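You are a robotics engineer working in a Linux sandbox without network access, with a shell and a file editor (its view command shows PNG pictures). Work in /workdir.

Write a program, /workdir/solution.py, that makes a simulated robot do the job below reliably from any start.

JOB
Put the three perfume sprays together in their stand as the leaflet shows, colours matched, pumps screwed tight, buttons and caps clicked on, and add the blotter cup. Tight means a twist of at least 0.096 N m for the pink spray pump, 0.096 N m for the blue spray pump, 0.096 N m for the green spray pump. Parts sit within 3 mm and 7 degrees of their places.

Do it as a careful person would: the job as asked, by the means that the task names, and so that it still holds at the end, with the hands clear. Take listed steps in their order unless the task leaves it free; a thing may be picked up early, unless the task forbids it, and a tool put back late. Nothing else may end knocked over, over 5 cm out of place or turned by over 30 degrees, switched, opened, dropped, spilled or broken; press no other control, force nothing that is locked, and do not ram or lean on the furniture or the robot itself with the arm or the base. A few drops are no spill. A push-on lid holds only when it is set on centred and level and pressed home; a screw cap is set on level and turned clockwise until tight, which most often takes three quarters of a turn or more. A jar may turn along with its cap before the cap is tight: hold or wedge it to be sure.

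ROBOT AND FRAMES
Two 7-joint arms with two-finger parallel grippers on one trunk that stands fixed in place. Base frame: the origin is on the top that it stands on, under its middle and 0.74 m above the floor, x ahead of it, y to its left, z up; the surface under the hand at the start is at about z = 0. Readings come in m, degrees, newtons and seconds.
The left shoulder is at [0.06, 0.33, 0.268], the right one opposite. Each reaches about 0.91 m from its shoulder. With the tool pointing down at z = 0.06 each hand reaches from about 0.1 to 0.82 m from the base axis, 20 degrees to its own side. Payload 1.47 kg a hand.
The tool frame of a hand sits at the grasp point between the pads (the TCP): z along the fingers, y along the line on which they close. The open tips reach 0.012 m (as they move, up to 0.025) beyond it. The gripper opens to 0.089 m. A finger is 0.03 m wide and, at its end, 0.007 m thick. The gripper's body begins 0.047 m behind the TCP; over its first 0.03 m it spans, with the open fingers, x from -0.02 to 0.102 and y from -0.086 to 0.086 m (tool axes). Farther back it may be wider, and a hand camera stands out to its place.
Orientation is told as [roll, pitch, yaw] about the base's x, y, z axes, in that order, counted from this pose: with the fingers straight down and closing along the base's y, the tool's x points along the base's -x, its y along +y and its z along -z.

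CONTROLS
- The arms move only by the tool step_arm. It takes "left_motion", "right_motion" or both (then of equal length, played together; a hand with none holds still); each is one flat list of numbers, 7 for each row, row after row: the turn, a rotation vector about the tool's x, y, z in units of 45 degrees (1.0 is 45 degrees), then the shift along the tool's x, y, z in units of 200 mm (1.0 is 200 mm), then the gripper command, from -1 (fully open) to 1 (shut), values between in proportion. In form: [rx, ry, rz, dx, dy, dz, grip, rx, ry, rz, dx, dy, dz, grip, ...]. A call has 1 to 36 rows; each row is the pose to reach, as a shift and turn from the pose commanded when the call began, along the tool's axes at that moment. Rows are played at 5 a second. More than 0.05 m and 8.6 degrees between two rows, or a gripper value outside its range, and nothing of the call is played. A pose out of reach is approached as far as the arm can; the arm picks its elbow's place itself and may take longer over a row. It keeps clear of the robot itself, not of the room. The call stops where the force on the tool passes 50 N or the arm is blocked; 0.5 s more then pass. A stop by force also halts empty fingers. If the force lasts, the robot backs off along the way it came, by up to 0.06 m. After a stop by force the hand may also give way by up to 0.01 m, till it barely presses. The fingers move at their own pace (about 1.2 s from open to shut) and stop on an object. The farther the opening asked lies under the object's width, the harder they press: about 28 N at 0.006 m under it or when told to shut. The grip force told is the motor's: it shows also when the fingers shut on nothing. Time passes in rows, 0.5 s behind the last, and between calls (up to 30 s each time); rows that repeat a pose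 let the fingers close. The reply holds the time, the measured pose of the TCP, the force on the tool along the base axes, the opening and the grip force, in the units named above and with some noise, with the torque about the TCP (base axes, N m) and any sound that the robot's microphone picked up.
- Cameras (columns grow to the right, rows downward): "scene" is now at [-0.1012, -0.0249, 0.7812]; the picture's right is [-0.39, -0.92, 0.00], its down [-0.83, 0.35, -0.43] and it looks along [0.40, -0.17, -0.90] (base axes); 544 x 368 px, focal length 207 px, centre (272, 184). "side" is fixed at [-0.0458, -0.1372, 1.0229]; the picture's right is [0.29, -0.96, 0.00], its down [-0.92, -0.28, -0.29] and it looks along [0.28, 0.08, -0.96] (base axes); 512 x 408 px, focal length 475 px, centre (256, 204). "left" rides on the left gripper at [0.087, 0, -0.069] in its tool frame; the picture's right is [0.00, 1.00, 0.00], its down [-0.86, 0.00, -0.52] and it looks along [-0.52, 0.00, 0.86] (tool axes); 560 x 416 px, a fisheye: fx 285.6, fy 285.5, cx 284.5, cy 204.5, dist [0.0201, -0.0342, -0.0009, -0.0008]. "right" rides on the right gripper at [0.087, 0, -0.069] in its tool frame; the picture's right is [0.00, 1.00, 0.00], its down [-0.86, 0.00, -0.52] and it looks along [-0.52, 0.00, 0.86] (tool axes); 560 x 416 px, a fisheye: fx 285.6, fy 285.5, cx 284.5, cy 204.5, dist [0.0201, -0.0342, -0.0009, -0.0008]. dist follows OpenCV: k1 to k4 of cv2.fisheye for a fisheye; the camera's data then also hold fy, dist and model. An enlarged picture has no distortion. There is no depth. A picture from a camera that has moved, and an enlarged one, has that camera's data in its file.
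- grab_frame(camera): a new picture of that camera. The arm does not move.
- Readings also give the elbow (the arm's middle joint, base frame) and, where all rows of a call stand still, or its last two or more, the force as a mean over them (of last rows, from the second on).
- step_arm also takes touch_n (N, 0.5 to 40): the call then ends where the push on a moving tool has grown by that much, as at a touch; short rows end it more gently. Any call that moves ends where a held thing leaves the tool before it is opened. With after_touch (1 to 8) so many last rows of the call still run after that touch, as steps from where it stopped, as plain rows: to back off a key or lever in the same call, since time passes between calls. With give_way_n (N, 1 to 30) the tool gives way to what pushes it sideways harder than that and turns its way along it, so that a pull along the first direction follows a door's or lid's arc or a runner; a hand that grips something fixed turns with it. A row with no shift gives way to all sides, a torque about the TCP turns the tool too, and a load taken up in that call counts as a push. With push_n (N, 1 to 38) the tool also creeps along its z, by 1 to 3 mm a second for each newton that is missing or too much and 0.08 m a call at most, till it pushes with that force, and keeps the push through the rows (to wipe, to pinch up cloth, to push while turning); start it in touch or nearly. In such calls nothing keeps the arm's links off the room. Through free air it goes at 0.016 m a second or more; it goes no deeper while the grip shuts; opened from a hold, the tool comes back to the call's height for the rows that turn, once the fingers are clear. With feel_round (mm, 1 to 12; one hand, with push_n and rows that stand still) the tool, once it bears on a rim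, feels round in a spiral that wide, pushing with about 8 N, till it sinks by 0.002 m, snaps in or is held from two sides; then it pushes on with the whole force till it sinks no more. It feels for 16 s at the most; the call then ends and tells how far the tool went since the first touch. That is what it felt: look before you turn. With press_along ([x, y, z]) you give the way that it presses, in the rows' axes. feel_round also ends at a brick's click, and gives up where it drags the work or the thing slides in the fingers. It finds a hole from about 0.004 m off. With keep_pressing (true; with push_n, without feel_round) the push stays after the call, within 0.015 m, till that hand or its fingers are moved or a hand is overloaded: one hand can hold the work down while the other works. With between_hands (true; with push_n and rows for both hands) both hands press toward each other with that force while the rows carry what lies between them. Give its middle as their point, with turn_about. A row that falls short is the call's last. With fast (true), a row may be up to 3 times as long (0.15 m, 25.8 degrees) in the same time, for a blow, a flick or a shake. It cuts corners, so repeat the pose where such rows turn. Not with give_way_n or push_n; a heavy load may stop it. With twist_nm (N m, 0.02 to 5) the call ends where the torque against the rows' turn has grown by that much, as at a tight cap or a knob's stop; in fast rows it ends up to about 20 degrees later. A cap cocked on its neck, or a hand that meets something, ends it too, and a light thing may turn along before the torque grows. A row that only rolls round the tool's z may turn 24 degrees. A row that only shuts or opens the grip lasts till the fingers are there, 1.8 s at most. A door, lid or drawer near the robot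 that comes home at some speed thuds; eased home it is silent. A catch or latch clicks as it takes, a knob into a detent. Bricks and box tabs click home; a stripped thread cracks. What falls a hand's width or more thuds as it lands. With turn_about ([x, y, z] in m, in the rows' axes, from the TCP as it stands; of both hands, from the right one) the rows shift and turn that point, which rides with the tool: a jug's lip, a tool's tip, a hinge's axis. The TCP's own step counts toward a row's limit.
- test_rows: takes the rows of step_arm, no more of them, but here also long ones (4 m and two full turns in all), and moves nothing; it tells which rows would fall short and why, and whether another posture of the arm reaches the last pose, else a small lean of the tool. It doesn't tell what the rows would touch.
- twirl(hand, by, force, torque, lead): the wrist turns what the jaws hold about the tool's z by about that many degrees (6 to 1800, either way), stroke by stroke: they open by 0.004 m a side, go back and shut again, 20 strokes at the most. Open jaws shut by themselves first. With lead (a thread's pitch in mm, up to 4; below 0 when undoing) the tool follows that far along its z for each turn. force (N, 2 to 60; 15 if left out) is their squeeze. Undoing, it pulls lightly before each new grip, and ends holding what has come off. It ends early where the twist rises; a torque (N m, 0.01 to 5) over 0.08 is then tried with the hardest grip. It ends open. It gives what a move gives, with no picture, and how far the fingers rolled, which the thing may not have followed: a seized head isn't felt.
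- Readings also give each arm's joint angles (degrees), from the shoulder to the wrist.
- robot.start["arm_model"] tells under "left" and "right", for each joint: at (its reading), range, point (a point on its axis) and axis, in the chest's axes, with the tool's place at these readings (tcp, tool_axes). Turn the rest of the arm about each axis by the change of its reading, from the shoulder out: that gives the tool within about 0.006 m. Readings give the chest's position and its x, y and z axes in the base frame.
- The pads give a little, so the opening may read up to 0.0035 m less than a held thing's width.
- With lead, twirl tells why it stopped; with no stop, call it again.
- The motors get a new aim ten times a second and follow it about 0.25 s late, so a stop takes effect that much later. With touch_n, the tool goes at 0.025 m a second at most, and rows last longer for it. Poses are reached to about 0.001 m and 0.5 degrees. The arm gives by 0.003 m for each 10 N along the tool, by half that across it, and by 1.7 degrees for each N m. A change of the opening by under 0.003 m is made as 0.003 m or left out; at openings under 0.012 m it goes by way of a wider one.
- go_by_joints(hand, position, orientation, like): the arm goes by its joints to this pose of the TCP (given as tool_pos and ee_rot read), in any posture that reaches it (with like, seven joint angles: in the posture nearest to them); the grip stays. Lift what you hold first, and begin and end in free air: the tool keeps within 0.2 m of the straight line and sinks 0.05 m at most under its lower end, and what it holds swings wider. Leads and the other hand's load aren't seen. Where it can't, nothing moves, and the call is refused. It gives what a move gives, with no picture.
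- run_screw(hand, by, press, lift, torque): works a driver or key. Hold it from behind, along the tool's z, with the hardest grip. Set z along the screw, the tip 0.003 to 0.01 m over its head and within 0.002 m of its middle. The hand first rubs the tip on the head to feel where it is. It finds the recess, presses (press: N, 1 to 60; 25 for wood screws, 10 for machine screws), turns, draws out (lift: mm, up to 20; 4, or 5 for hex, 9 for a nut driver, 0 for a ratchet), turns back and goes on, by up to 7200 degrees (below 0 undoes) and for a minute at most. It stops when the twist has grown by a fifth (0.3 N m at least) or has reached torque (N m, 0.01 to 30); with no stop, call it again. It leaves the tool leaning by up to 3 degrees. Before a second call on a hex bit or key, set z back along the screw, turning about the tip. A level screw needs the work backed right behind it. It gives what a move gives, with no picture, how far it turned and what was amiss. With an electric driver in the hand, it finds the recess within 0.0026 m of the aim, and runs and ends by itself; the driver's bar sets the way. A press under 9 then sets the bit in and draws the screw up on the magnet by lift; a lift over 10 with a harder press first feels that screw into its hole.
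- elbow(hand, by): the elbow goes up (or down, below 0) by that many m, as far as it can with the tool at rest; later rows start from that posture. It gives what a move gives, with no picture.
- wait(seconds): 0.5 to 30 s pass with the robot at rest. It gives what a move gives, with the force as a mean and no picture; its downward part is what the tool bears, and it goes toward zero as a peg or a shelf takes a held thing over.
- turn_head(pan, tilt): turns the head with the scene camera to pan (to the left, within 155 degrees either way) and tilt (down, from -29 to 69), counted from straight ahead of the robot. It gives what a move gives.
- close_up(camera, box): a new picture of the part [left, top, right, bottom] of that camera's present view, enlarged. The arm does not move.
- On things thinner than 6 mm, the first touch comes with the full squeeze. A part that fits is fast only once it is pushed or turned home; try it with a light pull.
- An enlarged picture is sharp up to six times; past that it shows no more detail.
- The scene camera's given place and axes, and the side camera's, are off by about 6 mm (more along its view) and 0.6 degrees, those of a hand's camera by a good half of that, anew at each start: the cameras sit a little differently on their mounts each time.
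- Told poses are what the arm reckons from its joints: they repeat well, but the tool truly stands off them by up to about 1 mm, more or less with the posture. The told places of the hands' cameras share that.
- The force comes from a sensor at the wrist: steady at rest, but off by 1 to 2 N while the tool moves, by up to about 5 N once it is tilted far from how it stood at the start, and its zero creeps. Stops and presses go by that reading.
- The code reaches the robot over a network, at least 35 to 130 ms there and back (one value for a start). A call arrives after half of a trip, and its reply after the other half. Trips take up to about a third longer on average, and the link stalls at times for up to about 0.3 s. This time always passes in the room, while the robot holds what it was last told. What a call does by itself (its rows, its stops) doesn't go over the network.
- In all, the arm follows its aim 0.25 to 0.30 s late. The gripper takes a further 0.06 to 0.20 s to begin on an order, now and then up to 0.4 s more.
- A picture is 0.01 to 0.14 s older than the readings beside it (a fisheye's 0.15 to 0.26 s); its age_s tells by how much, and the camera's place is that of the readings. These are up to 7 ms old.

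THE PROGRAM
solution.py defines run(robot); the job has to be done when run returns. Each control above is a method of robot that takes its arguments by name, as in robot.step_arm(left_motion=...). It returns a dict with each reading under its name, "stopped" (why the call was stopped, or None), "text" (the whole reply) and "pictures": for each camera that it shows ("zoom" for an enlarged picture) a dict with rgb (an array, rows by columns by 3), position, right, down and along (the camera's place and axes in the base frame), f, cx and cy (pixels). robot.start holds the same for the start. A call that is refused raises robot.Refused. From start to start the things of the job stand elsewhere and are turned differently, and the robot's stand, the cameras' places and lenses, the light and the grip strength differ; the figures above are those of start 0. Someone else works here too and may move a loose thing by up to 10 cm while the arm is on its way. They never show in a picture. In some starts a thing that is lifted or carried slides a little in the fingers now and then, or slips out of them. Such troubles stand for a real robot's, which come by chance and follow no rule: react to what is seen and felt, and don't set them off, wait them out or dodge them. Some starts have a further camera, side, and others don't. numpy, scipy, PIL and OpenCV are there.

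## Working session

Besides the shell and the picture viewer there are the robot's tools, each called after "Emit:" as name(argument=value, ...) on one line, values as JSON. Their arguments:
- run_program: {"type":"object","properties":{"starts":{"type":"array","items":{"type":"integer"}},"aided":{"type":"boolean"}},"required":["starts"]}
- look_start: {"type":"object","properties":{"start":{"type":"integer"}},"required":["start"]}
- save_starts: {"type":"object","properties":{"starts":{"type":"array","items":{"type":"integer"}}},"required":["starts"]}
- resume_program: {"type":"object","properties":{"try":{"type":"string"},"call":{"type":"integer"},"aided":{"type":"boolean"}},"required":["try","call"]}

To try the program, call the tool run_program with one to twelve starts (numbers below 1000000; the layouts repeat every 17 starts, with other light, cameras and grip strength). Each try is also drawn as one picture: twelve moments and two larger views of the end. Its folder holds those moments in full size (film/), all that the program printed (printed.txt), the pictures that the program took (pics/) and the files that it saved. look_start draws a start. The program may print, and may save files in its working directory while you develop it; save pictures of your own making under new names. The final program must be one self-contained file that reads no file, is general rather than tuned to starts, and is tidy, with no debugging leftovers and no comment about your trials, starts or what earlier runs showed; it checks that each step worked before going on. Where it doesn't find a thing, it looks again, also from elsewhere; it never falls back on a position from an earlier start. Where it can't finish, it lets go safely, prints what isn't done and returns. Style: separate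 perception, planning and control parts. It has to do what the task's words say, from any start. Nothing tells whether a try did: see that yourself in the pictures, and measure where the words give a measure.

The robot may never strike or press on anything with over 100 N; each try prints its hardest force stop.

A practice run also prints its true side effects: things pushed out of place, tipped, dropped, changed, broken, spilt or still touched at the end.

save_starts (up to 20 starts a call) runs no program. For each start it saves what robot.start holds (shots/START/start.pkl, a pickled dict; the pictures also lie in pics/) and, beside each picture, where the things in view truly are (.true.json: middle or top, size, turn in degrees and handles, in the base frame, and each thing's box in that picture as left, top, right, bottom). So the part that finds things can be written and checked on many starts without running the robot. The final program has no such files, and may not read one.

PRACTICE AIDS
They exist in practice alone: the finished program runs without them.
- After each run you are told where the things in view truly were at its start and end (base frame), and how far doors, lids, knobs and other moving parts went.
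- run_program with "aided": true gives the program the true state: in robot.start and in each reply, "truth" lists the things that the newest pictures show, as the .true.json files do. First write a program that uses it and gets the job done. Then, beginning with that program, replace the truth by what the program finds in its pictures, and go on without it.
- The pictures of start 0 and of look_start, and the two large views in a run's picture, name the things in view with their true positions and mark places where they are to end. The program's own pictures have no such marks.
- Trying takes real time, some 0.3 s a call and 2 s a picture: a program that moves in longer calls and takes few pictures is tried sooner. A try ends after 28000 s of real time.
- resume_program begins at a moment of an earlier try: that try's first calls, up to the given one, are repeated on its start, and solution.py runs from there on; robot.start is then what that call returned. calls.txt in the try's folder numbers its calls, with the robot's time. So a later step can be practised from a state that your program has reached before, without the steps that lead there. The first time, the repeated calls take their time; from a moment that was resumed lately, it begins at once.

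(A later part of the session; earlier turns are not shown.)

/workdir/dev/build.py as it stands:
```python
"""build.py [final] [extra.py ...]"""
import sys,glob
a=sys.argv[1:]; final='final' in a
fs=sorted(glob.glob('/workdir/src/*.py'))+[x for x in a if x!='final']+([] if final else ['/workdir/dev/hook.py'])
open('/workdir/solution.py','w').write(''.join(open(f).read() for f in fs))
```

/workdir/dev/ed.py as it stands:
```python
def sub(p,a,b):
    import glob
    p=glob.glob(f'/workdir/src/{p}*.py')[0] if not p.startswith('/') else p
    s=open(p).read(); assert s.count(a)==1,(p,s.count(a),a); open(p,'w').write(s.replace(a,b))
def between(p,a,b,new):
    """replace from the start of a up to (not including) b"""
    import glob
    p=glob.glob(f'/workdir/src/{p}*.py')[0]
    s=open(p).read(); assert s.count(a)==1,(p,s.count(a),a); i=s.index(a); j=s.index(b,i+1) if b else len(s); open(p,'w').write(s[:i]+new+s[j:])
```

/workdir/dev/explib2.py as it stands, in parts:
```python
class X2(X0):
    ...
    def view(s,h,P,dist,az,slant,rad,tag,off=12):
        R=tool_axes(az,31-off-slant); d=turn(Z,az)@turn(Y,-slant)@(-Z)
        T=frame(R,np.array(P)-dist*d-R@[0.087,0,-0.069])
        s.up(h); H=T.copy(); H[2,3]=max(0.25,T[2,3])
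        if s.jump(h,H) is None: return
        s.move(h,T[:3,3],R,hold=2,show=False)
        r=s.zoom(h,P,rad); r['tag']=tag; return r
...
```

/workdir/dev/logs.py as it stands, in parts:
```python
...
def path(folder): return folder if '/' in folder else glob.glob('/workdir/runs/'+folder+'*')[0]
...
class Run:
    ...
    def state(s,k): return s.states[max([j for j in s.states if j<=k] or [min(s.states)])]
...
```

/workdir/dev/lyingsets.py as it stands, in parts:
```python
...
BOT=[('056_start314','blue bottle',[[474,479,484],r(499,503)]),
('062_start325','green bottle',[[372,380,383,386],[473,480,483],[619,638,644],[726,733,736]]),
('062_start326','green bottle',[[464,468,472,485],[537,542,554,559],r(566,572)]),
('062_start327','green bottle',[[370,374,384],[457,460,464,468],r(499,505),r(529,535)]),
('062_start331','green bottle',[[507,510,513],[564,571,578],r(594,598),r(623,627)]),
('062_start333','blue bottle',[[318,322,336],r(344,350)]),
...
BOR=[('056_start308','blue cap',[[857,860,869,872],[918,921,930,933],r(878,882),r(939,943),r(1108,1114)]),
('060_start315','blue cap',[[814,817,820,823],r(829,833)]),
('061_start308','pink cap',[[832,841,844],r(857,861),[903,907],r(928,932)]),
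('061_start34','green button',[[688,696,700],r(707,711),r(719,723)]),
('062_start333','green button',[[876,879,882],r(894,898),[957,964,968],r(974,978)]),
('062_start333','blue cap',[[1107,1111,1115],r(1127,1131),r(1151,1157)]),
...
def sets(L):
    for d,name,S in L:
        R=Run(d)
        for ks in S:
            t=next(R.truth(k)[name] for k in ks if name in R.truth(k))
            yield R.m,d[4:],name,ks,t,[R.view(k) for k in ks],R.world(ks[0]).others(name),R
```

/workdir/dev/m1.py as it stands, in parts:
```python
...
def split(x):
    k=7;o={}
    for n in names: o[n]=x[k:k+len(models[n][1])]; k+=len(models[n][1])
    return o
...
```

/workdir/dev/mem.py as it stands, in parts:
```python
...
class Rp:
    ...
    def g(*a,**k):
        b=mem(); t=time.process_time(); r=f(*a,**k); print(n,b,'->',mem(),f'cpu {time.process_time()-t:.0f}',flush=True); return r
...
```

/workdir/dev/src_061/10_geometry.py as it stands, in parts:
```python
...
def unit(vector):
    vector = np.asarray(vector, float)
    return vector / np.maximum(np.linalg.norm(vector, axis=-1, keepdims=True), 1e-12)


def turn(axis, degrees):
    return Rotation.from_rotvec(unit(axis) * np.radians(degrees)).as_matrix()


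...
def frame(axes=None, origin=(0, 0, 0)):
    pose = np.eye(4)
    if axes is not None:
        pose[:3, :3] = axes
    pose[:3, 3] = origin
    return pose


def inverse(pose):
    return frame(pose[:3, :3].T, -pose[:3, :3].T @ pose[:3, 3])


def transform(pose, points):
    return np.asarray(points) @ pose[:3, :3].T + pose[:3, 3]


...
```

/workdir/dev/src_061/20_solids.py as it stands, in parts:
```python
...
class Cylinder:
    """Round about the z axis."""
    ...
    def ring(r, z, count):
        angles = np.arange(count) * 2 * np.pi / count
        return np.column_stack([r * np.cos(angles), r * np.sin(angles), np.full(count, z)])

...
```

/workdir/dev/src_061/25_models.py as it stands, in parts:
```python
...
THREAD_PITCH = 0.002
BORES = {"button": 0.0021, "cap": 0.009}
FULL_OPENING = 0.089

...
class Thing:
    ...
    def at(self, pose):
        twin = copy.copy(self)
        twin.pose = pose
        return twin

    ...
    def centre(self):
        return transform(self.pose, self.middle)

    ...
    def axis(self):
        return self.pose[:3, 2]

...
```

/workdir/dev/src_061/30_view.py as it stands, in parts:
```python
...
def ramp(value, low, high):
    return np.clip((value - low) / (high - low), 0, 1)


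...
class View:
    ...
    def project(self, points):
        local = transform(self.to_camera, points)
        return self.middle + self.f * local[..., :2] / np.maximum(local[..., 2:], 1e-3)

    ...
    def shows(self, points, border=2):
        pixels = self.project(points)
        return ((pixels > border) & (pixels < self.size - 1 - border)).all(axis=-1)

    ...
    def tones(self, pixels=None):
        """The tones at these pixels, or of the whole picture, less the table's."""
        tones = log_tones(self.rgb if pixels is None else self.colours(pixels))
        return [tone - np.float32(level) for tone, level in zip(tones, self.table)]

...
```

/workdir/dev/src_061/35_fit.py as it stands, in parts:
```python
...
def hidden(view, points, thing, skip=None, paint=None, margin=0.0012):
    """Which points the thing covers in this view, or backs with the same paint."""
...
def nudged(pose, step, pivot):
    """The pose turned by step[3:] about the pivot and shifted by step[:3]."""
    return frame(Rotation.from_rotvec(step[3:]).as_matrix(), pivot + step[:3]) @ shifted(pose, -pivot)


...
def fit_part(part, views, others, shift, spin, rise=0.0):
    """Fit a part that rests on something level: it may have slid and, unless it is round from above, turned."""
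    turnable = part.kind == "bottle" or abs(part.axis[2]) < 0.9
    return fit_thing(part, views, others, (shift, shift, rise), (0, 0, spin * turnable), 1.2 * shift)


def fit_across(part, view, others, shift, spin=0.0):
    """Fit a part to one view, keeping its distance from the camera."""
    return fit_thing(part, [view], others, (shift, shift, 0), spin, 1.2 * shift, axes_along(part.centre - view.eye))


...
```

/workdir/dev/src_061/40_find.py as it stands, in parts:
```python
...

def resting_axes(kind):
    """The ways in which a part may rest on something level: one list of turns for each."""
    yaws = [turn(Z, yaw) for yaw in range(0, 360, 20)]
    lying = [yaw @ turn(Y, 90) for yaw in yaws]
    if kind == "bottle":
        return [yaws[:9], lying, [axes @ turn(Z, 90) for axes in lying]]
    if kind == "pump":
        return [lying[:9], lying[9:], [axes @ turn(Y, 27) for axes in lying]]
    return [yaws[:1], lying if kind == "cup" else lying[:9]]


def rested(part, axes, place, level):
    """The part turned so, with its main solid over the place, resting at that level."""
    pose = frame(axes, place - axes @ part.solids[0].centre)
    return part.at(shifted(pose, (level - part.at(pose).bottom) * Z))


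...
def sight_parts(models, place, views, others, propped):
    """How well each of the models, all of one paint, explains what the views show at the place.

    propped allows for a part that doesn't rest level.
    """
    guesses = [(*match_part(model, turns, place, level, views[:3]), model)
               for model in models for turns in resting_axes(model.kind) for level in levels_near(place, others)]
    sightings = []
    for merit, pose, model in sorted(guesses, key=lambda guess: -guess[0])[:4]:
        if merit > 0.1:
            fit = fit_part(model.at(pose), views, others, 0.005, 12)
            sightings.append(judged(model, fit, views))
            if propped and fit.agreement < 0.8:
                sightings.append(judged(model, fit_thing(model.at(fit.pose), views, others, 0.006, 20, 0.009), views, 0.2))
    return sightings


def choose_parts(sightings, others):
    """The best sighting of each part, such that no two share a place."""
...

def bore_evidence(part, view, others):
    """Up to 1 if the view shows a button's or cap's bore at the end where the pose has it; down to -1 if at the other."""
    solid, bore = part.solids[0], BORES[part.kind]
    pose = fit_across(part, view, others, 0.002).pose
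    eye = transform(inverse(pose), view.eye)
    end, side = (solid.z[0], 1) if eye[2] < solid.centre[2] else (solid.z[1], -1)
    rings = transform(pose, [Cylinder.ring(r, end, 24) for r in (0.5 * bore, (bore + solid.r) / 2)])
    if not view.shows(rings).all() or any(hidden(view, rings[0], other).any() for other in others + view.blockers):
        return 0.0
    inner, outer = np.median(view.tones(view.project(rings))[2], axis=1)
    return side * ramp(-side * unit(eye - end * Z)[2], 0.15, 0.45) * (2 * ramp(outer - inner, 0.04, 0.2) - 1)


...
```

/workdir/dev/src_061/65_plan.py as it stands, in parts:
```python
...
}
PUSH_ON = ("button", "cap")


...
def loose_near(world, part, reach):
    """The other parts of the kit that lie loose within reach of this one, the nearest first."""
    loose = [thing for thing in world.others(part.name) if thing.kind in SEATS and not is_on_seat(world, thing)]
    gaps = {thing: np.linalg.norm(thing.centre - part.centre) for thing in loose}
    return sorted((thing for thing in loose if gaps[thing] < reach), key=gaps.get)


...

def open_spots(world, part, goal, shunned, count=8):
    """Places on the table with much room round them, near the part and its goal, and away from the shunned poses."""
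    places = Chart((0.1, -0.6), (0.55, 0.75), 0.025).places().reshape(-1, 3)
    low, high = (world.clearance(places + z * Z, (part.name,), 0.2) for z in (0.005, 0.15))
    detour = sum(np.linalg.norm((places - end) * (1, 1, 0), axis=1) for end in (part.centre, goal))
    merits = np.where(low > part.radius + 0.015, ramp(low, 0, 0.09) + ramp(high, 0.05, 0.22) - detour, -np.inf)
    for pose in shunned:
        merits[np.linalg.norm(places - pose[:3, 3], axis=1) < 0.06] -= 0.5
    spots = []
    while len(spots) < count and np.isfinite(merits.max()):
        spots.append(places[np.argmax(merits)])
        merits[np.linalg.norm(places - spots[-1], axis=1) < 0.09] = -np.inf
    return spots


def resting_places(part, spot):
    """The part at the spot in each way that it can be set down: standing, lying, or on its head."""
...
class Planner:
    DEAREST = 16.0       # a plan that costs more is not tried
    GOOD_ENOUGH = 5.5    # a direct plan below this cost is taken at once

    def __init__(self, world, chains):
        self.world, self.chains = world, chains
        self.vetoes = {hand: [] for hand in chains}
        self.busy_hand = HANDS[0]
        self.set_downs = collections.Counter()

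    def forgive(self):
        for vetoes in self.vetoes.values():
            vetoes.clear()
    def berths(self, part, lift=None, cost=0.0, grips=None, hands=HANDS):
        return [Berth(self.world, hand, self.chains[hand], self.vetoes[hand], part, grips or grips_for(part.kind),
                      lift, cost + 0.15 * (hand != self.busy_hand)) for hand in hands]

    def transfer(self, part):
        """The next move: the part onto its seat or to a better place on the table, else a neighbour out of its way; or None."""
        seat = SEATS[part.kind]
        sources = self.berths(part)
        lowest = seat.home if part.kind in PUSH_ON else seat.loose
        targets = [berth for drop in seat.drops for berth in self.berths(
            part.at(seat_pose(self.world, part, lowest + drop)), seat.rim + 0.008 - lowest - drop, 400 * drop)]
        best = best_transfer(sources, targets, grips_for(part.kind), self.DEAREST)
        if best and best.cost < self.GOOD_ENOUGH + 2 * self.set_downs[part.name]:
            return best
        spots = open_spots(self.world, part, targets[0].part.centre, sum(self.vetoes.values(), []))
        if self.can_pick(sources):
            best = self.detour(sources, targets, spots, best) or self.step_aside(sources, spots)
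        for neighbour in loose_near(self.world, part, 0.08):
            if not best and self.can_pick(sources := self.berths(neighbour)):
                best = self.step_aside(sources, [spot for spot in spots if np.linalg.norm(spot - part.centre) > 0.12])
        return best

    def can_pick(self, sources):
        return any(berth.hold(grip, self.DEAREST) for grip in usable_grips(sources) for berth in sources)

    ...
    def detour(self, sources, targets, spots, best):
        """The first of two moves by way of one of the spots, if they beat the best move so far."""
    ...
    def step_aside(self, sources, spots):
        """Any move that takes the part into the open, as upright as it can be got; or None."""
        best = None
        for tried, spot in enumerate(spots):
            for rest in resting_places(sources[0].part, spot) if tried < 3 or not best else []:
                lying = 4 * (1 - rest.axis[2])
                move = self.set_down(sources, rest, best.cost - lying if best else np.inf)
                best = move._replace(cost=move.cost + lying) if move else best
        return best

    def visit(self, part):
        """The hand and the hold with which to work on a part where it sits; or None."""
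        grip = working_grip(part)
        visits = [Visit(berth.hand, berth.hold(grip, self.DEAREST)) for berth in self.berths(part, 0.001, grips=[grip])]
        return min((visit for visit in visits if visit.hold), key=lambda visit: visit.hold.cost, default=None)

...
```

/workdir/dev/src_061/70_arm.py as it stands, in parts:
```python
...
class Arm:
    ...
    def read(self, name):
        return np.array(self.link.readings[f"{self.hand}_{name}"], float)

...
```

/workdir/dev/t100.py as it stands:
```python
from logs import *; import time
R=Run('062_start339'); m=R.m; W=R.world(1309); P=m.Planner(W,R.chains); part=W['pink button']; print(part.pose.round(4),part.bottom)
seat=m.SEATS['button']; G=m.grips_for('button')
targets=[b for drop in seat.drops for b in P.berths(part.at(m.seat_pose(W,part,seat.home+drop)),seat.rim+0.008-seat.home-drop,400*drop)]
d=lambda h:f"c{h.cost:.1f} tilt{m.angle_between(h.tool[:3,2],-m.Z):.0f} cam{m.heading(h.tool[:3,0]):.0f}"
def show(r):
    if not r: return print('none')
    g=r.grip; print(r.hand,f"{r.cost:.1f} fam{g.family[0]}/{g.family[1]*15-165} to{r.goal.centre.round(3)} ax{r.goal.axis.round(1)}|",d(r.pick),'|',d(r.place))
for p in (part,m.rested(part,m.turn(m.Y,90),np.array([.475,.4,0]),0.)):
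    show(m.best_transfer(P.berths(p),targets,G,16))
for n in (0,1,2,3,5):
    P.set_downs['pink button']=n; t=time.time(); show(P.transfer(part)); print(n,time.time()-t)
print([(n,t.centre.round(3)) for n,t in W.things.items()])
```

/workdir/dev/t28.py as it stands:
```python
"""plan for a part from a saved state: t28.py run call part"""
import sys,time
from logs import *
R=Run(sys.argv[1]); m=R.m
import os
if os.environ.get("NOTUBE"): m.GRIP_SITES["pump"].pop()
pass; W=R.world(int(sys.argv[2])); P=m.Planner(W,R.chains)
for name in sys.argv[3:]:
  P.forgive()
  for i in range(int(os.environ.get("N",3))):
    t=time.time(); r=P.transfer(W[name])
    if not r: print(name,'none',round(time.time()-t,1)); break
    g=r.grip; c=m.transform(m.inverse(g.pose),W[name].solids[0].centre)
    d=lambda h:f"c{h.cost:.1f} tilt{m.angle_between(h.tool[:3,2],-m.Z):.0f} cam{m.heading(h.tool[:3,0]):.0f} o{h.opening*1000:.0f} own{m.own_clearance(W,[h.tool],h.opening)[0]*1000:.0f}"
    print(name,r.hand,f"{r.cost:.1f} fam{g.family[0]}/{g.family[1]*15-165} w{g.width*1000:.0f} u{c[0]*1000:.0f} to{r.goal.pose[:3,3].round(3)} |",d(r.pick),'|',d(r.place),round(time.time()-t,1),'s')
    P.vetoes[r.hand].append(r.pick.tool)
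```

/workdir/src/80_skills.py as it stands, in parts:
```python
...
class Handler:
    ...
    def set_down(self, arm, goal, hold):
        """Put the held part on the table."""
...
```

```bash
cd /workdir && export PYTHONPATH=dev:$PYTHONPATH OMP_NUM_THREADS=1 && cat > dev/t101.py <<'EOF'
exec(open('/workdir/dev/t100.py').read().split('for p in (part')[0])
spots=m.open_spots(W,part,targets[0].part.centre,[]); print(np.round(spots,3))
for yaw in range(0,360,30):
    p=m.rested(part,m.turn(m.Z,yaw)@m.turn(m.Y,90),spots[0],0.); S=P.berths(p); print(yaw,end=' ')
    t=time.time(); show(min((r for r in [P.set_down(S,m.resting_places(p,s)[0],16) for s in spots[:3]] if r),key=lambda r:r.cost,default=None))
EOF
time python3 dev/t101.py; awk -F'[][]' '$2>=860 && $2<=1010' runs/062_start333/dev.txt | cut -c1-210 | grep -v "meas\|hold" | head
```

```text
[[-0.      0.0014  1.      0.4687]
 [ 0.      1.     -0.0014  0.4005]
 [-1.      0.     -0.      0.0065]
 [ 0.      0.      0.      1.    ]] -2.4215355415302398e-11
[[0.475 0.4   0.   ]
 [0.375 0.4   0.   ]
 [0.3   0.3   0.   ]
 [0.3   0.45  0.   ]
 [0.25  0.225 0.   ]
 [0.425 0.325 0.   ]
 [0.425 0.475 0.   ]
 [0.525 0.475 0.   ]]
0 none
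30 none
60 none
90 none
120 none
150 none
180 none
210 none
240 none
270 none
300 none
330 none
[882] REFOUND green button [ 0.256 -0.249  0.006] [-0.41  0.91 -0.  ] ([0.256, -0.249, 0.006], 90)
[882] PLAN green button left 0.4 fam0/-90 w13 u0 v5 to[ 0.344 -0.203  0.006] | c0.0 tilt0 cam-66 o27 e1 l1 | c0.1 tilt0 cam-150 o27 e1 l1 t None
[909]   feel True short by [0.2,-0.3,0.9] F [0.3 2.6 3.3]
[968] REFOUND green button [ 0.35  -0.2    0.006] [0.87 0.5  0.  ] ([0.35, -0.2, 0.006], 90)
[968] PLAN green button right 6.6 fam0/90 w13 u-12 v5 to[ 0.344 -0.048  0.085] | c0.5 tilt0 cam30 o27 e1 l1 | c4.3 tilt90 cam38 o27 e1 l1 t None
[989]   AIM error [-0.5,-0.5]
[992]   feel True short by [-0.1,0.3,8.8] F [-0.5  0.6  1.1]
[997]   push 10.0 10.7 over floor 0.8
[1006]   push 42.0 22.7 over floor -1.8 snap
[1009]   insp green button 1.00 1.00 0.50 [-0.0,-0.0,0.5] err [0.1,0.1,-0.1]
real	0m47.043s
user	0m46.863s
sys	0m0.220s
```

```bash
cd /workdir && export PYTHONPATH=dev:$PYTHONPATH OMP_NUM_THREADS=1 && rm -rf dev/src_062 && cp -r src dev/src_062 && python3 - <<'EOF'
from ed import *
sub('25','''BORES = {"button": 0.0021, "cap": 0.009}
''','''MOUTHS = {"bottle": 0.008, "button": 0.003, "cap": 0.009, "cup": 0.012}    # radii at the open ends
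PUSH_ON = ("button", "cap")
''')
sub('65','''PUSH_ON = ("button", "cap")
''','')
between('40','def resting_axes','def rested','''def resting_axes(kind):
    """The ways in which a part may rest on something level: for each, its turns through half a circle."""
    attitudes = [] if kind == "pump" else [np.eye(3)]
    for heading in (0,) if kind in PUSH_ON else (0, 180):
        lying = turn(Z, heading) @ turn(Y, 90)
        attitudes += [lying] + {"bottle": [lying @ turn(Z, 90)], "pump": [lying @ turn(Y, 27)]}.get(kind, [])
    return [[turn(Z, yaw) @ axes for yaw in range(0, 180, 20)] for axes in attitudes]


''')
between('40','def bore_evidence',None,'''def mouth_evidence(part, view, others):
    """Up to 1 if the end in view is open or plain as the pose has it; down to -1 if it is the other way round."""
    pose, mouth, half = fit_across(part, view, others, 0.002).pose, MOUTHS[part.kind], part.solids[0].centre[2]
    eye = transform(inverse(pose), view.eye)
    end, side = (2 * half, 1) if eye[2] > half else (0, -1)
    rings = transform(pose, [Cylinder.ring(r, end, 24) for r in [*np.linspace(0.2, 0.8, 4) * mouth, mouth + 0.0015]])
    if not view.shows(rings).all() or any(hidden(view, rings[-2], other).any() for other in others + view.blockers):
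        return 0.0
    light = view.tones(view.project(rings))[2]
    if part.kind in PUSH_ON:     # a dark bore in the foot
        like_top = ramp(np.median(light[-1]) - np.percentile(light[:-1], 8), 0.34, 0.14)
    else:                        # a neck or blotters on top; adding opposite points cancels smooth shading
        like_top = ramp(np.std(light[:, :12] + light[:, 12:]), 0.06, 0.22)
    return side * (2 * like_top - 1) * ramp(side * unit(eye - end * Z)[2], 0.15, 0.45)


def end_for_end(part, pivot):
    return part.at(part.pose @ nudged(frame(), np.append(np.zeros(3), np.pi * X), pivot))


def true_attitude(part, views, others):
    """The part standing or lying, and this way round or that, as the views show it. In doubt it stays as it is."""
    def misfit(guess):
        return np.mean([fit_across(guess, view, others, 0.002).misfit for view in views])

    def merit(guess):
        return sum(mouth_evidence(guess, view, others) for view in views) - misfit(guess) / 0.0002 + 0.1 * guess.axis @ part.axis

    core = part.solids[0].centre
    if part.kind in PUSH_ON:
        attitudes = [np.eye(3)] + [turn(Z, yaw) @ turn(Y, 90) for yaw in range(0, 180, 45)]
        guesses = [rested(part, axes, part.centre, part.bottom) for axes in attitudes]
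    elif part.kind == "pump" or part.axis[2] > 0.7:
        return part
    else:
        guesses = [end_for_end(part, pivot) for pivot in (core, part.middle)]
    guesses = [part] + [part.at(fit_part(guess, views, others, 0.002, 25).pose) for guess in guesses]
    best = min(guesses, key=lambda guess: misfit(guess) - 0.00005 * (guess is part))
    return max(best, end_for_end(best, core), key=merit)
''')
sub('65','def open_spots(world, part, goal, shunned, count=8):\n    """Places on the table with much room round them, near the part and its goal, and away from the shunned poses."""',
 'def open_spots(world, part, goal, shunned):\n    """Free places on the table. The first have much room, lie near the part and its goal, and away from the shunned poses."""')
sub('65','while len(spots) < count and','while len(spots) < 30 and')
between('65','''        if self.can_pick(sources):
''','    def can_pick','''        if self.can_pick(sources):
            best = self.detour(sources, targets, spots[:8], best)
        for thing in [part] + loose_near(self.world, part, 0.08):
            if not best and self.can_pick(sources := self.berths(thing)):
                best = self.step_aside(sources, [spot for spot in spots if np.linalg.norm(spot - part.centre) > 0.12])
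        return best

''')
between('65','''            for rest in resting_places(sources[0].part, spot) if tried < 3''','    def visit','''            for rest in resting_places(sources[0].part, spot):
                lying = self.LYING * (1 - rest.axis[2])
                if tried < 3 or not best or best.cost > lying + self.LYING:
                    move = self.set_down(sources, rest, best.cost - lying if best else np.inf)
                    best = move._replace(cost=move.cost + lying) if move else best
        return best

''')
sub('65','''is taken at once
''','''is taken at once
    LYING = 8.0          # what it costs to leave a part lying that might stand
''')
EOF
grep -n "heading" src/*.py | head; python3 dev/build.py; sed -i 's/for n in (0,1,2,3,5):/for n in (0,):/' dev/t100.py; time python3 dev/t100.py | head -9
```

```text
src/10_geometry.py:42:def heading(vector):
src/40_find.py:111:    for heading in (0,) if kind in PUSH_ON else (0, 180):
src/40_find.py:112:        lying = turn(Z, heading) @ turn(Y, 90)
src/50_kinematics.py:39:        azimuth = heading(wrist.T)
src/50_kinematics.py:43:        joints[:, 6] = -self.sense * wrap(heading(camera_side.T) - azimuth)
src/80_skills.py:39:        self.heading_for = None  # the hold that the hand is on its way to
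src/80_skills.py:97:        self.heading_for, arm.asked_opening = hold, hold.opening
src/80_skills.py:173:        self.heading_for = hold
src/80_skills.py:184:        self.heading_for, link = hold, self.crew.link
src/80_skills.py:219:        self.heading_for, arm.asked_opening = hold, hold.opening
[[-0.      0.0014  1.      0.4687]
 [ 0.      1.     -0.0014  0.4005]
 [-1.      0.     -0.      0.0065]
 [ 0.      0.      0.      1.    ]] -2.4215355415302398e-11
none
none
left 5.0 fam0/90 to[0.425 0.05  0.009] ax[0.  0.5 0.9]| c0.0 tilt0 cam-0 | c3.3 tilt60 cam90
0 45.140289068222046
[('stand', array([0.319, 0.003, 0.014])), ('holder', array([ 0.323, -0.189,  0.025])), ('green cap', array([0.395, 0.245, 0.014])), ('blue button', array([0.192, 0.116, 0.006])), ('pink cap', array([0.124, 0.021, 0.014])), ('blue cap', array([0.206, 0.374, 0.013])), ('green button', array([ 0.252, -0.28 ,  0.006])), ('cup', array([ 0.306, -0.291,  0.041])), ('pink bottle', array([0.315, 0.096, 0.042])), ('blue bottle', array([0.318, 0.034, 0.042])), ('green bottle', array([ 0.321, -0.028,  0.042])), ('pink pump', array([0.315, 0.096, 0.061])), ('blue pump', array([0.318, 0.034, 0.061])), ('green pump', array([ 0.321, -0.028,  0.061])), ('pink button', array([0.475, 0.4  , 0.006]))]
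real	0m47.690s
user	0m47.553s
sys	0m0.199s
```

```bash
cd /workdir && export PYTHONPATH=dev:$PYTHONPATH OMP_NUM_THREADS=1 && python3 - <<'EOF'
from ed import *
sub('40','''    for heading in (0,) if kind in PUSH_ON else (0, 180):
        lying = turn(Z, heading) @ turn(Y, 90)
''','''    for yaw in (0,) if kind in PUSH_ON else (0, 180):
        lying = turn(Z, yaw) @ turn(Y, 90)
''')
sub('40','key=lambda guess: -guess[0])[:4]','key=lambda guess: -guess[0])[:5]')
EOF
python3 dev/build.py; cat dev/mem.py; cat > dev/t102.py <<'EOF'
from lyingsets import *
for m,d,name,ks,t,V,o,R in sets(BOT if sys.argv[1]=='a' else BOR):
    c=np.array(t['centre']); model=m.Thing(*name.split()[::-1]); lvl=0.028*(c[2]>0.03); edge=c[2]-lvl>0.015
    f=lambda p:f"{p.axis.round(1)+0} off{np.linalg.norm(p.centre-c)*1000:.0f}"
    if np.linalg.norm(V[0].eye-c)>.22:
        S=m.sight_parts([model],c*(1,1,0)+(.002,-.002,0),V,o,True); P=m.choose_parts(S,o)
        print(d,name,ks[0],'far',f'{max(s[0] for s in S):.2f}',[f(p) for p in P],[round(float(sum(m.mouth_evidence(p,v,o) for v in V)),1) for p in P]); continue
    if t['tilt']>170: A=[m.turn(m.X,180)]
    elif model.kind=='bottle': A=[m.turn(m.Z,t['yaw']+y)@m.turn(m.Y,90)@m.turn(m.Z,90*(not edge)) for y in (0,90,180,270)]
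    else: A=[m.turn(m.Z,y)@m.turn(m.Y,90) for y in range(0,360 if name=='cup' else 180,20)]
    p=model.at(max((m.fit_part(model.at(m.frame(a,c-a@model.middle)),V,o,0.002,10) for a in A),key=lambda f:f.agreement-30*np.linalg.norm(model.at(f.pose).centre-c)).pose)
    T=[m.true_attitude(g.at(m.fit_part(g,V,o,0.002,6).pose),V,o) for g in (p,m.end_for_end(p,p.middle),m.end_for_end(p,p.solids[0].centre))]
    print(d,name,ks[0],'near',*[f(x) for x in T],round(float(sum(m.mouth_evidence(T[0],v,o) for v in V)),1))
EOF
(python3 dev/t102.py b > dev/o1.txt 2>&1 &) ; time python3 dev/t102.py a; sleep 30; cat dev/o1.txt
```

```text
"""mem.py run [old.py]: redo a logged run's survey offline, tracing memory and cpu; errors against the truth"""
import sys,pickle,time,types,os,numpy as np
from logs import path,full
from replay import load
from data import short
import tracemalloc
if os.environ.get('V'): tracemalloc.start()
def mem():
if len(sys.argv)>2: m=types.ModuleType('old'); exec(open(sys.argv[2]).read(),m.__dict__)
else: m=load()
class Rp:
    class Refused(Exception): pass
    def __init__(s,f):
        import gzip
        last=pickle.load(gzip.open(path(f)+'/states.pkl.gz'))[0]
        s.f=open(path(f)+'/calls.pkl','rb'); s.pics=[]; s.T={}
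        for k in range(last+1):
            at=s.f.tell(); n,kw,r=pickle.load(s.f)
            if not isinstance(r,dict): continue
            s.T.update({short(t['name']):t['centre'] for t in r.get('truth') or []})
            if k==0: s.start=full(r)
            if n=='close_up': s.pics.append((kw,rd,at))
            elif 'left_tool_pos' in r: rd={x:v for x,v in r.items() if x not in('pictures','truth')}
    def goto(s,arm,goal=None,opening=None):
        h=arm.hand; goal=arm.pose if goal is None else goal; opening=arm.opening if opening is None else opening; best=[]
        for kw,rd,at in s.pics:
            if kw['camera']==h:
                arm.link.readings=rd; d,a=m.gap_between(arm.pose,goal); best.append((max(d-.01,0)+max(a-3,0)/100+.01*abs(arm.opening-opening),at,rd))
        if min(best)[0]>.01: raise m.Blocked('no such view')
        s.now=arm.link.readings=min(best)[2]; arm.aim=arm.pose
    def close_up(s,camera,box):
        h=camera; c=[(np.abs(np.subtract(kw['box'],box)).sum()+1000*abs(rd[h+'_grip_width']-s.now[h+'_grip_width']),at) for kw,rd,at in s.pics if kw['camera']==h and np.linalg.norm(np.subtract(rd[h+'_tool_pos'],s.now[h+'_tool_pos']))<.01]
        s.f.seek(min(c)[1]); return full(pickle.load(s.f)[2])
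R=Rp(sys.argv[1])
m.Crew.travel=lambda c,arm,goal:R.goto(arm,goal); m.Crew.make_way_for=lambda *a:None; m.Arm.move=lambda *a,**k:None; m.Arm.grip=lambda arm,o:R.goto(arm,None,o)
def wrap(o,n):
    f=getattr(o,n)
    def g(*a,**k):
        b=mem(); t=time.process_time(); r=f(*a,**k); print(n,b,'->',mem(),f'cpu {time.process_time()-t:.0f}',flush=True); return r
    setattr(o,n,g)
if os.environ.get('V'):
  for o,n in [(m,'fit_mount'),(m,'find_slab'),(m,'find_spots'),(m.Crew,'zoom'),(m,'choose_parts'),(m,'refine_mount'),(m.Clutter,'carve'),(m,'find_far_edge'),(m.Planner,'transfer')]: wrap(o,n)
J=m.Job(R); J.take_stock(); W=J.world
E={n:np.linalg.norm((t.centre-R.T[n])[:2])*1000 for n,t in W.things.items() if n in R.T}
print(sys.argv[1],'cpu %.0f'%time.process_time(),'mem',mem(),'found',len(W.things),f'err mean {np.mean(list(E.values())):.2f} max {max(E.values()):.1f} {max(E,key=E.get)}',round(W.back,3),int(W.clutter.heights.sum()),*[(a.mount[:3,3]*1000).round(2) for a in J.crew.arms.values()])
if os.environ.get('V'):
  for p in m.kit_parts()[:5]:
    J.planner.transfer(W[p.name]); W.put(p.at(m.seat_pose(W,p,m.SEATS[p.kind].home)))
start314 blue bottle 474 far 0.95 ['[-0.6 -0.8  0. ] off1'] [1.0]
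start314 blue bottle 499 near [-0.6 -0.8  0. ] off1 [-0.6 -0.8  0. ] off1 [-0.6 -0.8  0. ] off1 3.0
start325 green bottle 372 far 0.72 ['[-0.3 -0.9  0. ] off0'] [1.5]
start325 green bottle 473 far 0.70 ['[-0.3 -0.9  0. ] off0'] [1.0]
start325 green bottle 619 far 0.81 ['[-0.3 -0.9  0. ] off0'] [0.7]
start325 green bottle 726 far 0.73 ['[-0.3 -0.9  0. ] off0'] [0.7]
start326 green bottle 464 far 0.73 ['[-0.1  1.   0. ] off0'] [0.0]
start326 green bottle 537 far 0.67 ['[-0.1  1.   0. ] off0'] [0.4]
start326 green bottle 566 near [-0.1  1.   0. ] off2 [-0.1  1.   0. ] off2 [-0.1  1.   0. ] off2 4.0
start327 green bottle 370 far 0.71 ['[-0.7 -0.8  0. ] off1'] [1.6]
start327 green bottle 457 far 0.90 ['[-0.6 -0.8  0. ] off1'] [1.4]
start327 green bottle 499 near [-0.6 -0.8  0. ] off1 [-0.6 -0.8  0. ] off1 [-0.6 -0.8  0. ] off1 0.0
start327 green bottle 529 near [-0.5 -0.9  0. ] off2 [-0.5 -0.9  0. ] off2 [-0.5 -0.9  0. ] off2 0.0
start331 green bottle 507 far 0.82 ['[ 0.3 -1.   0. ] off0'] [0.3]
start331 green bottle 564 far 0.87 ['[ 0.3 -1.   0. ] off0'] [1.3]
start331 green bottle 594 near [ 0.3 -1.   0. ] off0 [ 0.3 -1.   0. ] off0 [ 0.3 -1.   0. ] off0 0.0
start331 green bottle 623 near [ 0.9 -0.5  0. ] off1 [ 0.9 -0.5  0. ] off1 [ 0.9 -0.5  0. ] off1 3.0
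start333 blue bottle 318 far 0.98 ['[1. 0. 0.] off0'] [0.0]
start333 blue bottle 344 near [1. 0. 0.] off0 [1. 0. 0.] off0 [1. 0. 0.] off0 0.1
start334 blue bottle 322 far 0.96 ['[ 0.6 -0.8  0. ] off1'] [0.2]
start334 blue bottle 399 near [ 0.6 -0.8  0. ] off1 [ 0.6 -0.8  0. ] off1 [ 0.6 -0.8  0. ] off1 3.7
start334 blue bottle 445 near [-0.5 -0.9  0. ] off1 [-0.5 -0.9  0. ] off1 [-0.5 -0.9  0. ] off1 4.0
start334 blue bottle 469 near [1. 0. 0.] off2 [1. 0. 0.] off2 [1. 0. 0.] off2 3.0
start334 blue bottle 673 near [1. 0. 0.] off1 [1. 0. 0.] off1 [1. 0. 0.] off1 4.0
start334 blue bottle 706 far 0.91 ['[-0.9 -0.4  0. ] off1'] [1.8]
start334 blue bottle 731 near [-0.9 -0.4  0. ] off0 [-0.9 -0.4  0. ] off0 [-0.9 -0.4  0. ] off0 0.0
start339 green bottle 434 far 0.78 ['[-0.1  1.   0. ] off1'] [0.4]
start339 green bottle 455 near [-0.1  1.   0. ] off1 [-0.1  1.   0. ] off3 [-0.1  1.   0. ] off1 0.0
start339 green bottle 489 near [-0.9 -0.5  0. ] off2 [-0.9 -0.5  0. ] off2 [-0.9 -0.5  0. ] off2 0.0
start308 cup 1504 far 0.88 ['[0.9 0.3 0. ] off1'] [0.5]
start308 cup 1527 near [1.  0.3 0. ] off1 [1.  0.3 0. ] off1 [1.  0.3 0. ] off1 1.3
start308 cup 1555 near [0. 1. 0.] off2 [0. 1. 0.] off3 [0. 1. 0.] off3 2.0
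start326 cup 1374 far 0.91 ['[-0.8  0.5  0. ] off2'] [0.8]
start326 cup 1400 near [-0.8  0.5  0. ] off1 [-0.8  0.5  0. ] off1 [-0.8  0.5  0. ] off1 2.3
start326 cup 1428 near [-0.9 -0.5  0. ] off2 [-0.9 -0.5  0. ] off3 [-0.9 -0.5  0. ] off2 1.2
start308 blue cap 857 far 0.97 ['[-0.3  0.9  0. ] off1'] [0.0]
start308 blue cap 918 far 0.95 ['[-0.3  0.9  0. ] off1'] [0.0]
start308 blue cap 878 near [ 0.3 -0.9  0. ] off1 [ 0.3 -0.9  0. ] off1 [ 0.3 -0.9  0. ] off1 1.1
start308 blue cap 939 near [ 0.3 -0.9  0. ] off1 [ 0.3 -0.9  0. ] off1 [ 0.3 -0.9  0. ] off1 0.5
start308 blue cap 1108 near [-0.5 -0.9  0. ] off1 [-0.5 -0.9  0. ] off1 [-0.5 -0.9  0. ] off1 1.2
start315 blue cap 814 far 0.97 ['[0.7 0.7 0. ] off1'] [0.5]
start315 blue cap 829 near [0.7 0.7 0. ] off1 [0.7 0.7 0. ] off1 [0.7 0.7 0. ] off1 3.0
start308 pink cap 832 far 0.96 ['[0.9 0.4 0. ] off1'] [0.0]
start308 pink cap 857 near [0.9 0.4 0. ] off1 [0.9 0.4 0. ] off1 [0.9 0.4 0. ] off1 2.8
start308 pink cap 903 far 1.00 ['[-0.9  0.4  0. ] off0'] [1.1]
start308 pink cap 928 near [-0.9  0.4  0. ] off1 [-0.9  0.4  0. ] off1 [-0.9  0.4  0. ] off1 1.2
start34 green button 688 far 0.97 ['[ 0.9 -0.3  0. ] off1'] [1.0]
start34 green button 707 near [ 0.9 -0.3  0. ] off0 [ 0.9 -0.3  0. ] off0 [ 0.9 -0.3  0. ] off0 3.0
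start34 green button 719 near [ 0.9 -0.3  0. ] off0 [ 0.9 -0.3  0. ] off0 [ 0.9 -0.3  0. ] off0 3.0
start333 green button 876 far 0.99 ['[-0.4  0.9  0. ] off1'] [1.4]
start333 green button 894 near [-0.4  0.9  0. ] off1 [-0.4  0.9  0. ] off1 [-0.4  0.9  0. ] off1 3.0
start333 green button 957 far 0.74 ['[0.9 0.5 0. ] off1'] [0.4]
start333 green button 974 near [0.9 0.5 0. ] off0 [0.9 0.5 0. ] off0 [0.9 0.5 0. ] off0 3.0
start333 blue cap 1107 far 0.94 ['[0.8 0.6 0. ] off1'] [-0.1]
start333 blue cap 1127 near [-0.8 -0.6  0. ] off0 [-0.8 -0.6  0. ] off0 [-0.8 -0.6  0. ] off0 2.9
start333 blue cap 1151 near [-0.5  0.9  0. ] off1 [ 0.5 -0.9  0. ] off1 [ 0.5 -0.9  0. ] off1 0.0
start333 green cap 1241 far 0.84 ['[ 0.  0. -1.] off1'] [4.0]
start333 green cap 1263 near [ 0.  0. -1.] off1 [ 0.  0. -1.] off1 [ 0.  0. -1.] off1 1.5
start333 green cap 1287 near [0.9 0.5 0. ] off1 [0.9 0.5 0. ] off1 [0.9 0.5 0. ] off1 4.0
start339 blue button 879 far 0.86 ['[0.5 0.9 0. ] off1'] [0.9]
start339 pink button 1156 far 0.82 ['[ 0.  0. -1.] off1'] [4.0]
start339 pink button 1178 near [ 0.  0. -1.] off2 [ 0.  0. -1.] off2 [ 0.  0. -1.] off2 4.0
start339 pink button 1223 far 1.00 ['[0.5 0.9 0. ] off1'] [1.2]
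start339 pink button 1238 near [0.5 0.9 0. ] off0 [0.5 0.9 0. ] off0 [0.5 0.9 0. ] off0 3.0
start339 pink button 1249 near [0.5 0.9 0. ] off0 [0.5 0.9 0. ] off0 [0.5 0.9 0. ] off0 4.0
start339 pink button 1288 far 1.00 ['[1. 0. 0.] off1'] [0.9]
start339 pink button 1303 near [1. 0. 0.] off0 [1. 0. 0.] off0 [1. 0. 0.] off0 3.0
start339 pink button 1314 near [1. 0. 0.] off0 [1. 0. 0.] off0 [1. 0. 0.] off0 3.0
real	1m49.887s
user	1m47.737s
sys	0m1.585s
```

```bash
cd /workdir && export PYTHONPATH=dev:$PYTHONPATH OMP_NUM_THREADS=1 && cat > dev/t103.py <<'EOF'
"""evidence sums at ordinary picks of standing caps and buttons"""
from logs import *; import re
out=[]
for d in sys.argv[1:]:
    R=Run(d); m=R.m; groups=[]
    for l in open(path(d)+'/dev.txt'):
        x=re.match(r'\[(\d+)\]\s+meas (\w+ (?:cap|button)) ',l)
        if x:
            k,n=int(x[1]),x[2]
            if groups and groups[-1][0]==n and k-groups[-1][1][-1]<=3: groups[-1][1].append(k)
            else: groups.append((n,[k]))
    for n,ks in groups:
        things={a:m.Thing(*v) for a,v in R.state(ks[0])['things'].items()}; p=things.pop(n); o=list(things.values())
        if p.axis[2]<.9 or len(ks)<3: continue
        V=[R.view(k) for k in ks]; p=p.at(m.fit_part(p,V,o,0.004,6).pose); e=[round(float(m.mouth_evidence(p,v,o)),1) for v in V]
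        out.append((round(sum(e),1),d[-12:],n,ks[0],e))
out.sort(); print(len(out)); print(*out[:8],sep='\n')
EOF
(for r in 060_start315 060_start316 060_start317 060_start318 060_start319 060_start320 060_start321 060_start322; do python3 dev/mem.py $r; done > dev/o1.txt 2>&1 &) ; time python3 dev/t103.py runs/060_* runs/061_* runs/056_start30[679] runs/056_start31[0-3]; for r in 061_start323 061_start324 061_start329 061_start308 061_start309 061_start311; do python3 dev/mem.py $r; done; cat dev/o1.txt
```

```text
061_start323 cpu 58 mem 265 (traced 0/0) found 15 err mean 1.33 max 3.6 blue cap 0.73 10585 [ 87.92  -1.45 -70.92] [ 92.44   1.39 -71.73]
061_start324 cpu 50 mem 229 (traced 0/0) found 15 err mean 0.54 max 1.2 green cap 0.735 11560 [ 88.04   2.02 -70.01] [ 8.750e+01 -1.000e-02 -6.777e+01]
061_start329 cpu 53 mem 228 (traced 0/0) found 15 err mean 0.93 max 2.2 pink cap 0.73 11051 [ 82.38  -1.98 -68.04] [ 83.03   1.18 -66.69]
061_start308 cpu 50 mem 219 (traced 0/0) found 15 err mean 0.84 max 1.3 green pump 0.735 10844 [ 8.204e+01  5.000e-02 -6.788e+01] [ 87.35   2.39 -68.09]
061_start309 cpu 62 mem 258 (traced 0/0) found 15 err mean 0.99 max 1.4 blue button 0.735 9245 [ 85.79   0.24 -74.27] [ 83.95   0.44 -69.99]
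061_start311 cpu 48 mem 258 (traced 0/0) found 15 err mean 1.13 max 2.1 green cap 0.735 9575 [ 86.96  -2.86 -70.73] [ 85.43  -0.18 -70.97]
060_start315 cpu 57 mem 229 (traced 0/0) found 15 err mean 0.42 max 0.7 green cap 0.735 11195 [ 85.66  -0.24 -68.21] [ 87.81  -2.62 -70.74]
060_start316 cpu 59 mem 233 (traced 0/0) found 15 err mean 0.51 max 1.0 blue button 0.73 12011 [ 88.86   1.4  -67.7 ] [ 86.88  -0.11 -72.2 ]
060_start317 cpu 47 mem 228 (traced 0/0) found 15 err mean 0.58 max 1.1 green pump 0.735 11283 [ 84.26  -3.1  -60.81] [ 87.21   1.1  -70.81]
060_start318 cpu 53 mem 242 (traced 0/0) found 15 err mean 0.88 max 1.7 cup 0.73 10548 [ 89.41  -0.98 -67.73] [ 86.25   0.57 -69.58]
060_start319 cpu 54 mem 228 (traced 0/0) found 15 err mean 0.60 max 1.2 blue button 0.735 10575 [ 85.4    0.66 -66.12] [ 84.86   0.53 -73.3 ]
060_start320 cpu 49 mem 242 (traced 0/0) found 15 err mean 0.61 max 1.5 green cap 0.73 9906 [ 82.63  -2.45 -64.44] [ 87.41  -1.56 -72.52]Traceback (most recent call last):
  File "/workdir/dev/t103.py", line 13, in <module>
    things={a:m.Thing(*v) for a,v in R.state(ks[0])['things'].items()}; p=things.pop(n); o=list(things.values())
                                                                          ~~~~~~~~~~^^^
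KeyError: 'blue cap'

real	0m3.229s
user	0m2.966s
sys	0m0.117s
```

```bash
cd /workdir && export PYTHONPATH=dev:$PYTHONPATH OMP_NUM_THREADS=1 && sed -i "s/p=things.pop(n); o=/p=things.pop(n,None); o=/; s/if p.axis\[2\]<.9 or/if not p or p.axis[2]<.9 or/" dev/t103.py; cat dev/t71.py; (N=1 python3 dev/t28.py 062_start327 735 'pink pump' > dev/o2.txt 2>&1 &); time python3 dev/t103.py runs/060_* runs/061_* runs/056_start30[679] runs/056_start31[0-3]; tail -2 dev/o1.txt; cat dev/o2.txt; grep -v "meas\|hold" runs/062_start327/dev.txt | tail -16 | cut -c1-200
```

```text
"""why no hold: t71.py run call part"""
import sys
from logs import *
R=Run(sys.argv[1]); m=R.m; W=R.world(int(sys.argv[2])); P=m.Planner(W,R.chains); part=W[sys.argv[3]]
print(part.centre.round(3))
for b in P.berths(part):
    print(b.hand,{k:round(v,1) for k,v in b.least.items() if v<np.inf})
    rows=[]
    for g in m.grips_for(part.kind):
        r=b.rough[g.family]
        if not np.isfinite(r).any(): continue
        tools=part.pose@g.spins[np.isfinite(r)]@g.pose; o=g.width+.006
        fin=W.clearance(m.carried(tools,m.finger_skin(o)),b.ignored,.01).min(1); own=m.own_clearance(W,tools,o); body=m.body_clearance(W,tools,b.ignored)
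        low=m.carried(tools,m.finger_skin(o))[...,2].min(1)
        for t,c,*x in zip(tools,r[np.isfinite(r)],fin,own,body,low):
            if x[3]>.0018: rows.append((min(x[:3]),g.family,round(g.cost,1),round(c,1),round(m.angle_between(t[:3,2],-m.Z)),round(m.heading(t[:3,0])),(np.array(x)*1000).round().tolist()))
    rows.sort(key=lambda r:-r[0]); seen=set()
    for r in rows:
        if (r[1],r[5]) not in seen and len(seen)<8: seen.add((r[1],r[5])); print(r[1:])
134
(1.6, '061_start311', 'pink button', 583, [1.0, -0.4, 1.0])
(2.0, '060_start322', 'blue cap', 1101, [1.0, 1.0, 0.0])
(2.1, '056_start313', 'green cap', 883, [0.1, 1.0, 1.0])
(2.2, '060_start319', 'blue cap', 801, [1.0, 0.2, 1.0])
(2.2, '061_start311', 'green button', 673, [1.0, 0.5, 0.7])
(2.3, '/061_start34', 'green cap', 922, [1.0, 0.6, 0.7])
(2.3, '056_start313', 'green button', 775, [1.0, 1.0, 0.3])
(2.4, '/061_start24', 'green cap', 826, [0.4, 1.0, 1.0])
060_start319 cpu 54 mem 228 (traced 0/0) found 15 err mean 0.60 max 1.2 blue button 0.735 10575 [ 85.4    0.66 -66.12] [ 84.86   0.53 -73.3 ]
060_start320 cpu 49 mem 242 (traced 0/0) found 15 err mean 0.61 max 1.5 green cap 0.73 9906 [ 82.63  -2.45 -64.44] [ 87.41  -1.56 -72.52]
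[631]   insp pink pump 1.00 1.00 0.97 [0.0,0.0,1.0] err [0.2,-0.2,0.4]
[631] PLAN blue pump left 0.6 fam0/-75 w24 u0 v6 to[0.481 0.3   0.012] | c0.2 tilt15 cam-54 o38 e1 l1 | c0.3 tilt15 cam-0 o38 e1 l1 t None
[654] STRESS drop blue pump [0.366 0.12  0.121]
[654] Trouble: stress drop.
[705] REFOUND blue pump [0.319 0.043 0.018] [ 0.31  0.84 -0.45] ([0.319, 0.043, 0.018], 120)
[705] PLAN blue pump left 1.0 fam0/0 w13 u0 v4 to[0.475 0.3   0.   ] | c0.0 tilt0 cam-45 o27 e1 l1 | c0.0 tilt0 cam-0 o27 e1 l1 t None
[733]   feel True short by [-0.1,-0.5,0.8] F [-0.6 -0.5  2.4]
[735] Trouble: no safe way to do the next step was found.
[736]   UNWIND left t: 1146.3
[792] REFOUND blue pump [0.319 0.042 0.018] [ 0.31  0.84 -0.45] ([0.319, 0.043, 0.018], 120)
[792] Trouble: no safe way to do the next step was found.
[793]   UNWIND left t: 1235.5
[845] REFOUND blue pump [0.319 0.042 0.018] [ 0.31  0.84 -0.45] ([0.319, 0.043, 0.018], 120)
[845] Stopped: no safe way to do the next step was found.
[850] Not done: blue pump, green pump, pink button, blue button, green button, pink cap, blue cap, green cap, cup
[850] real s 2101 cpu 168 MB 312 {'step_arm': 1194, 'test_rows': 165, 'go_by_joints': 117, 'close_up': 261, 'twirl': 156}
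real	0m42.944s
user	0m24.854s
sys	0m0.587s
```

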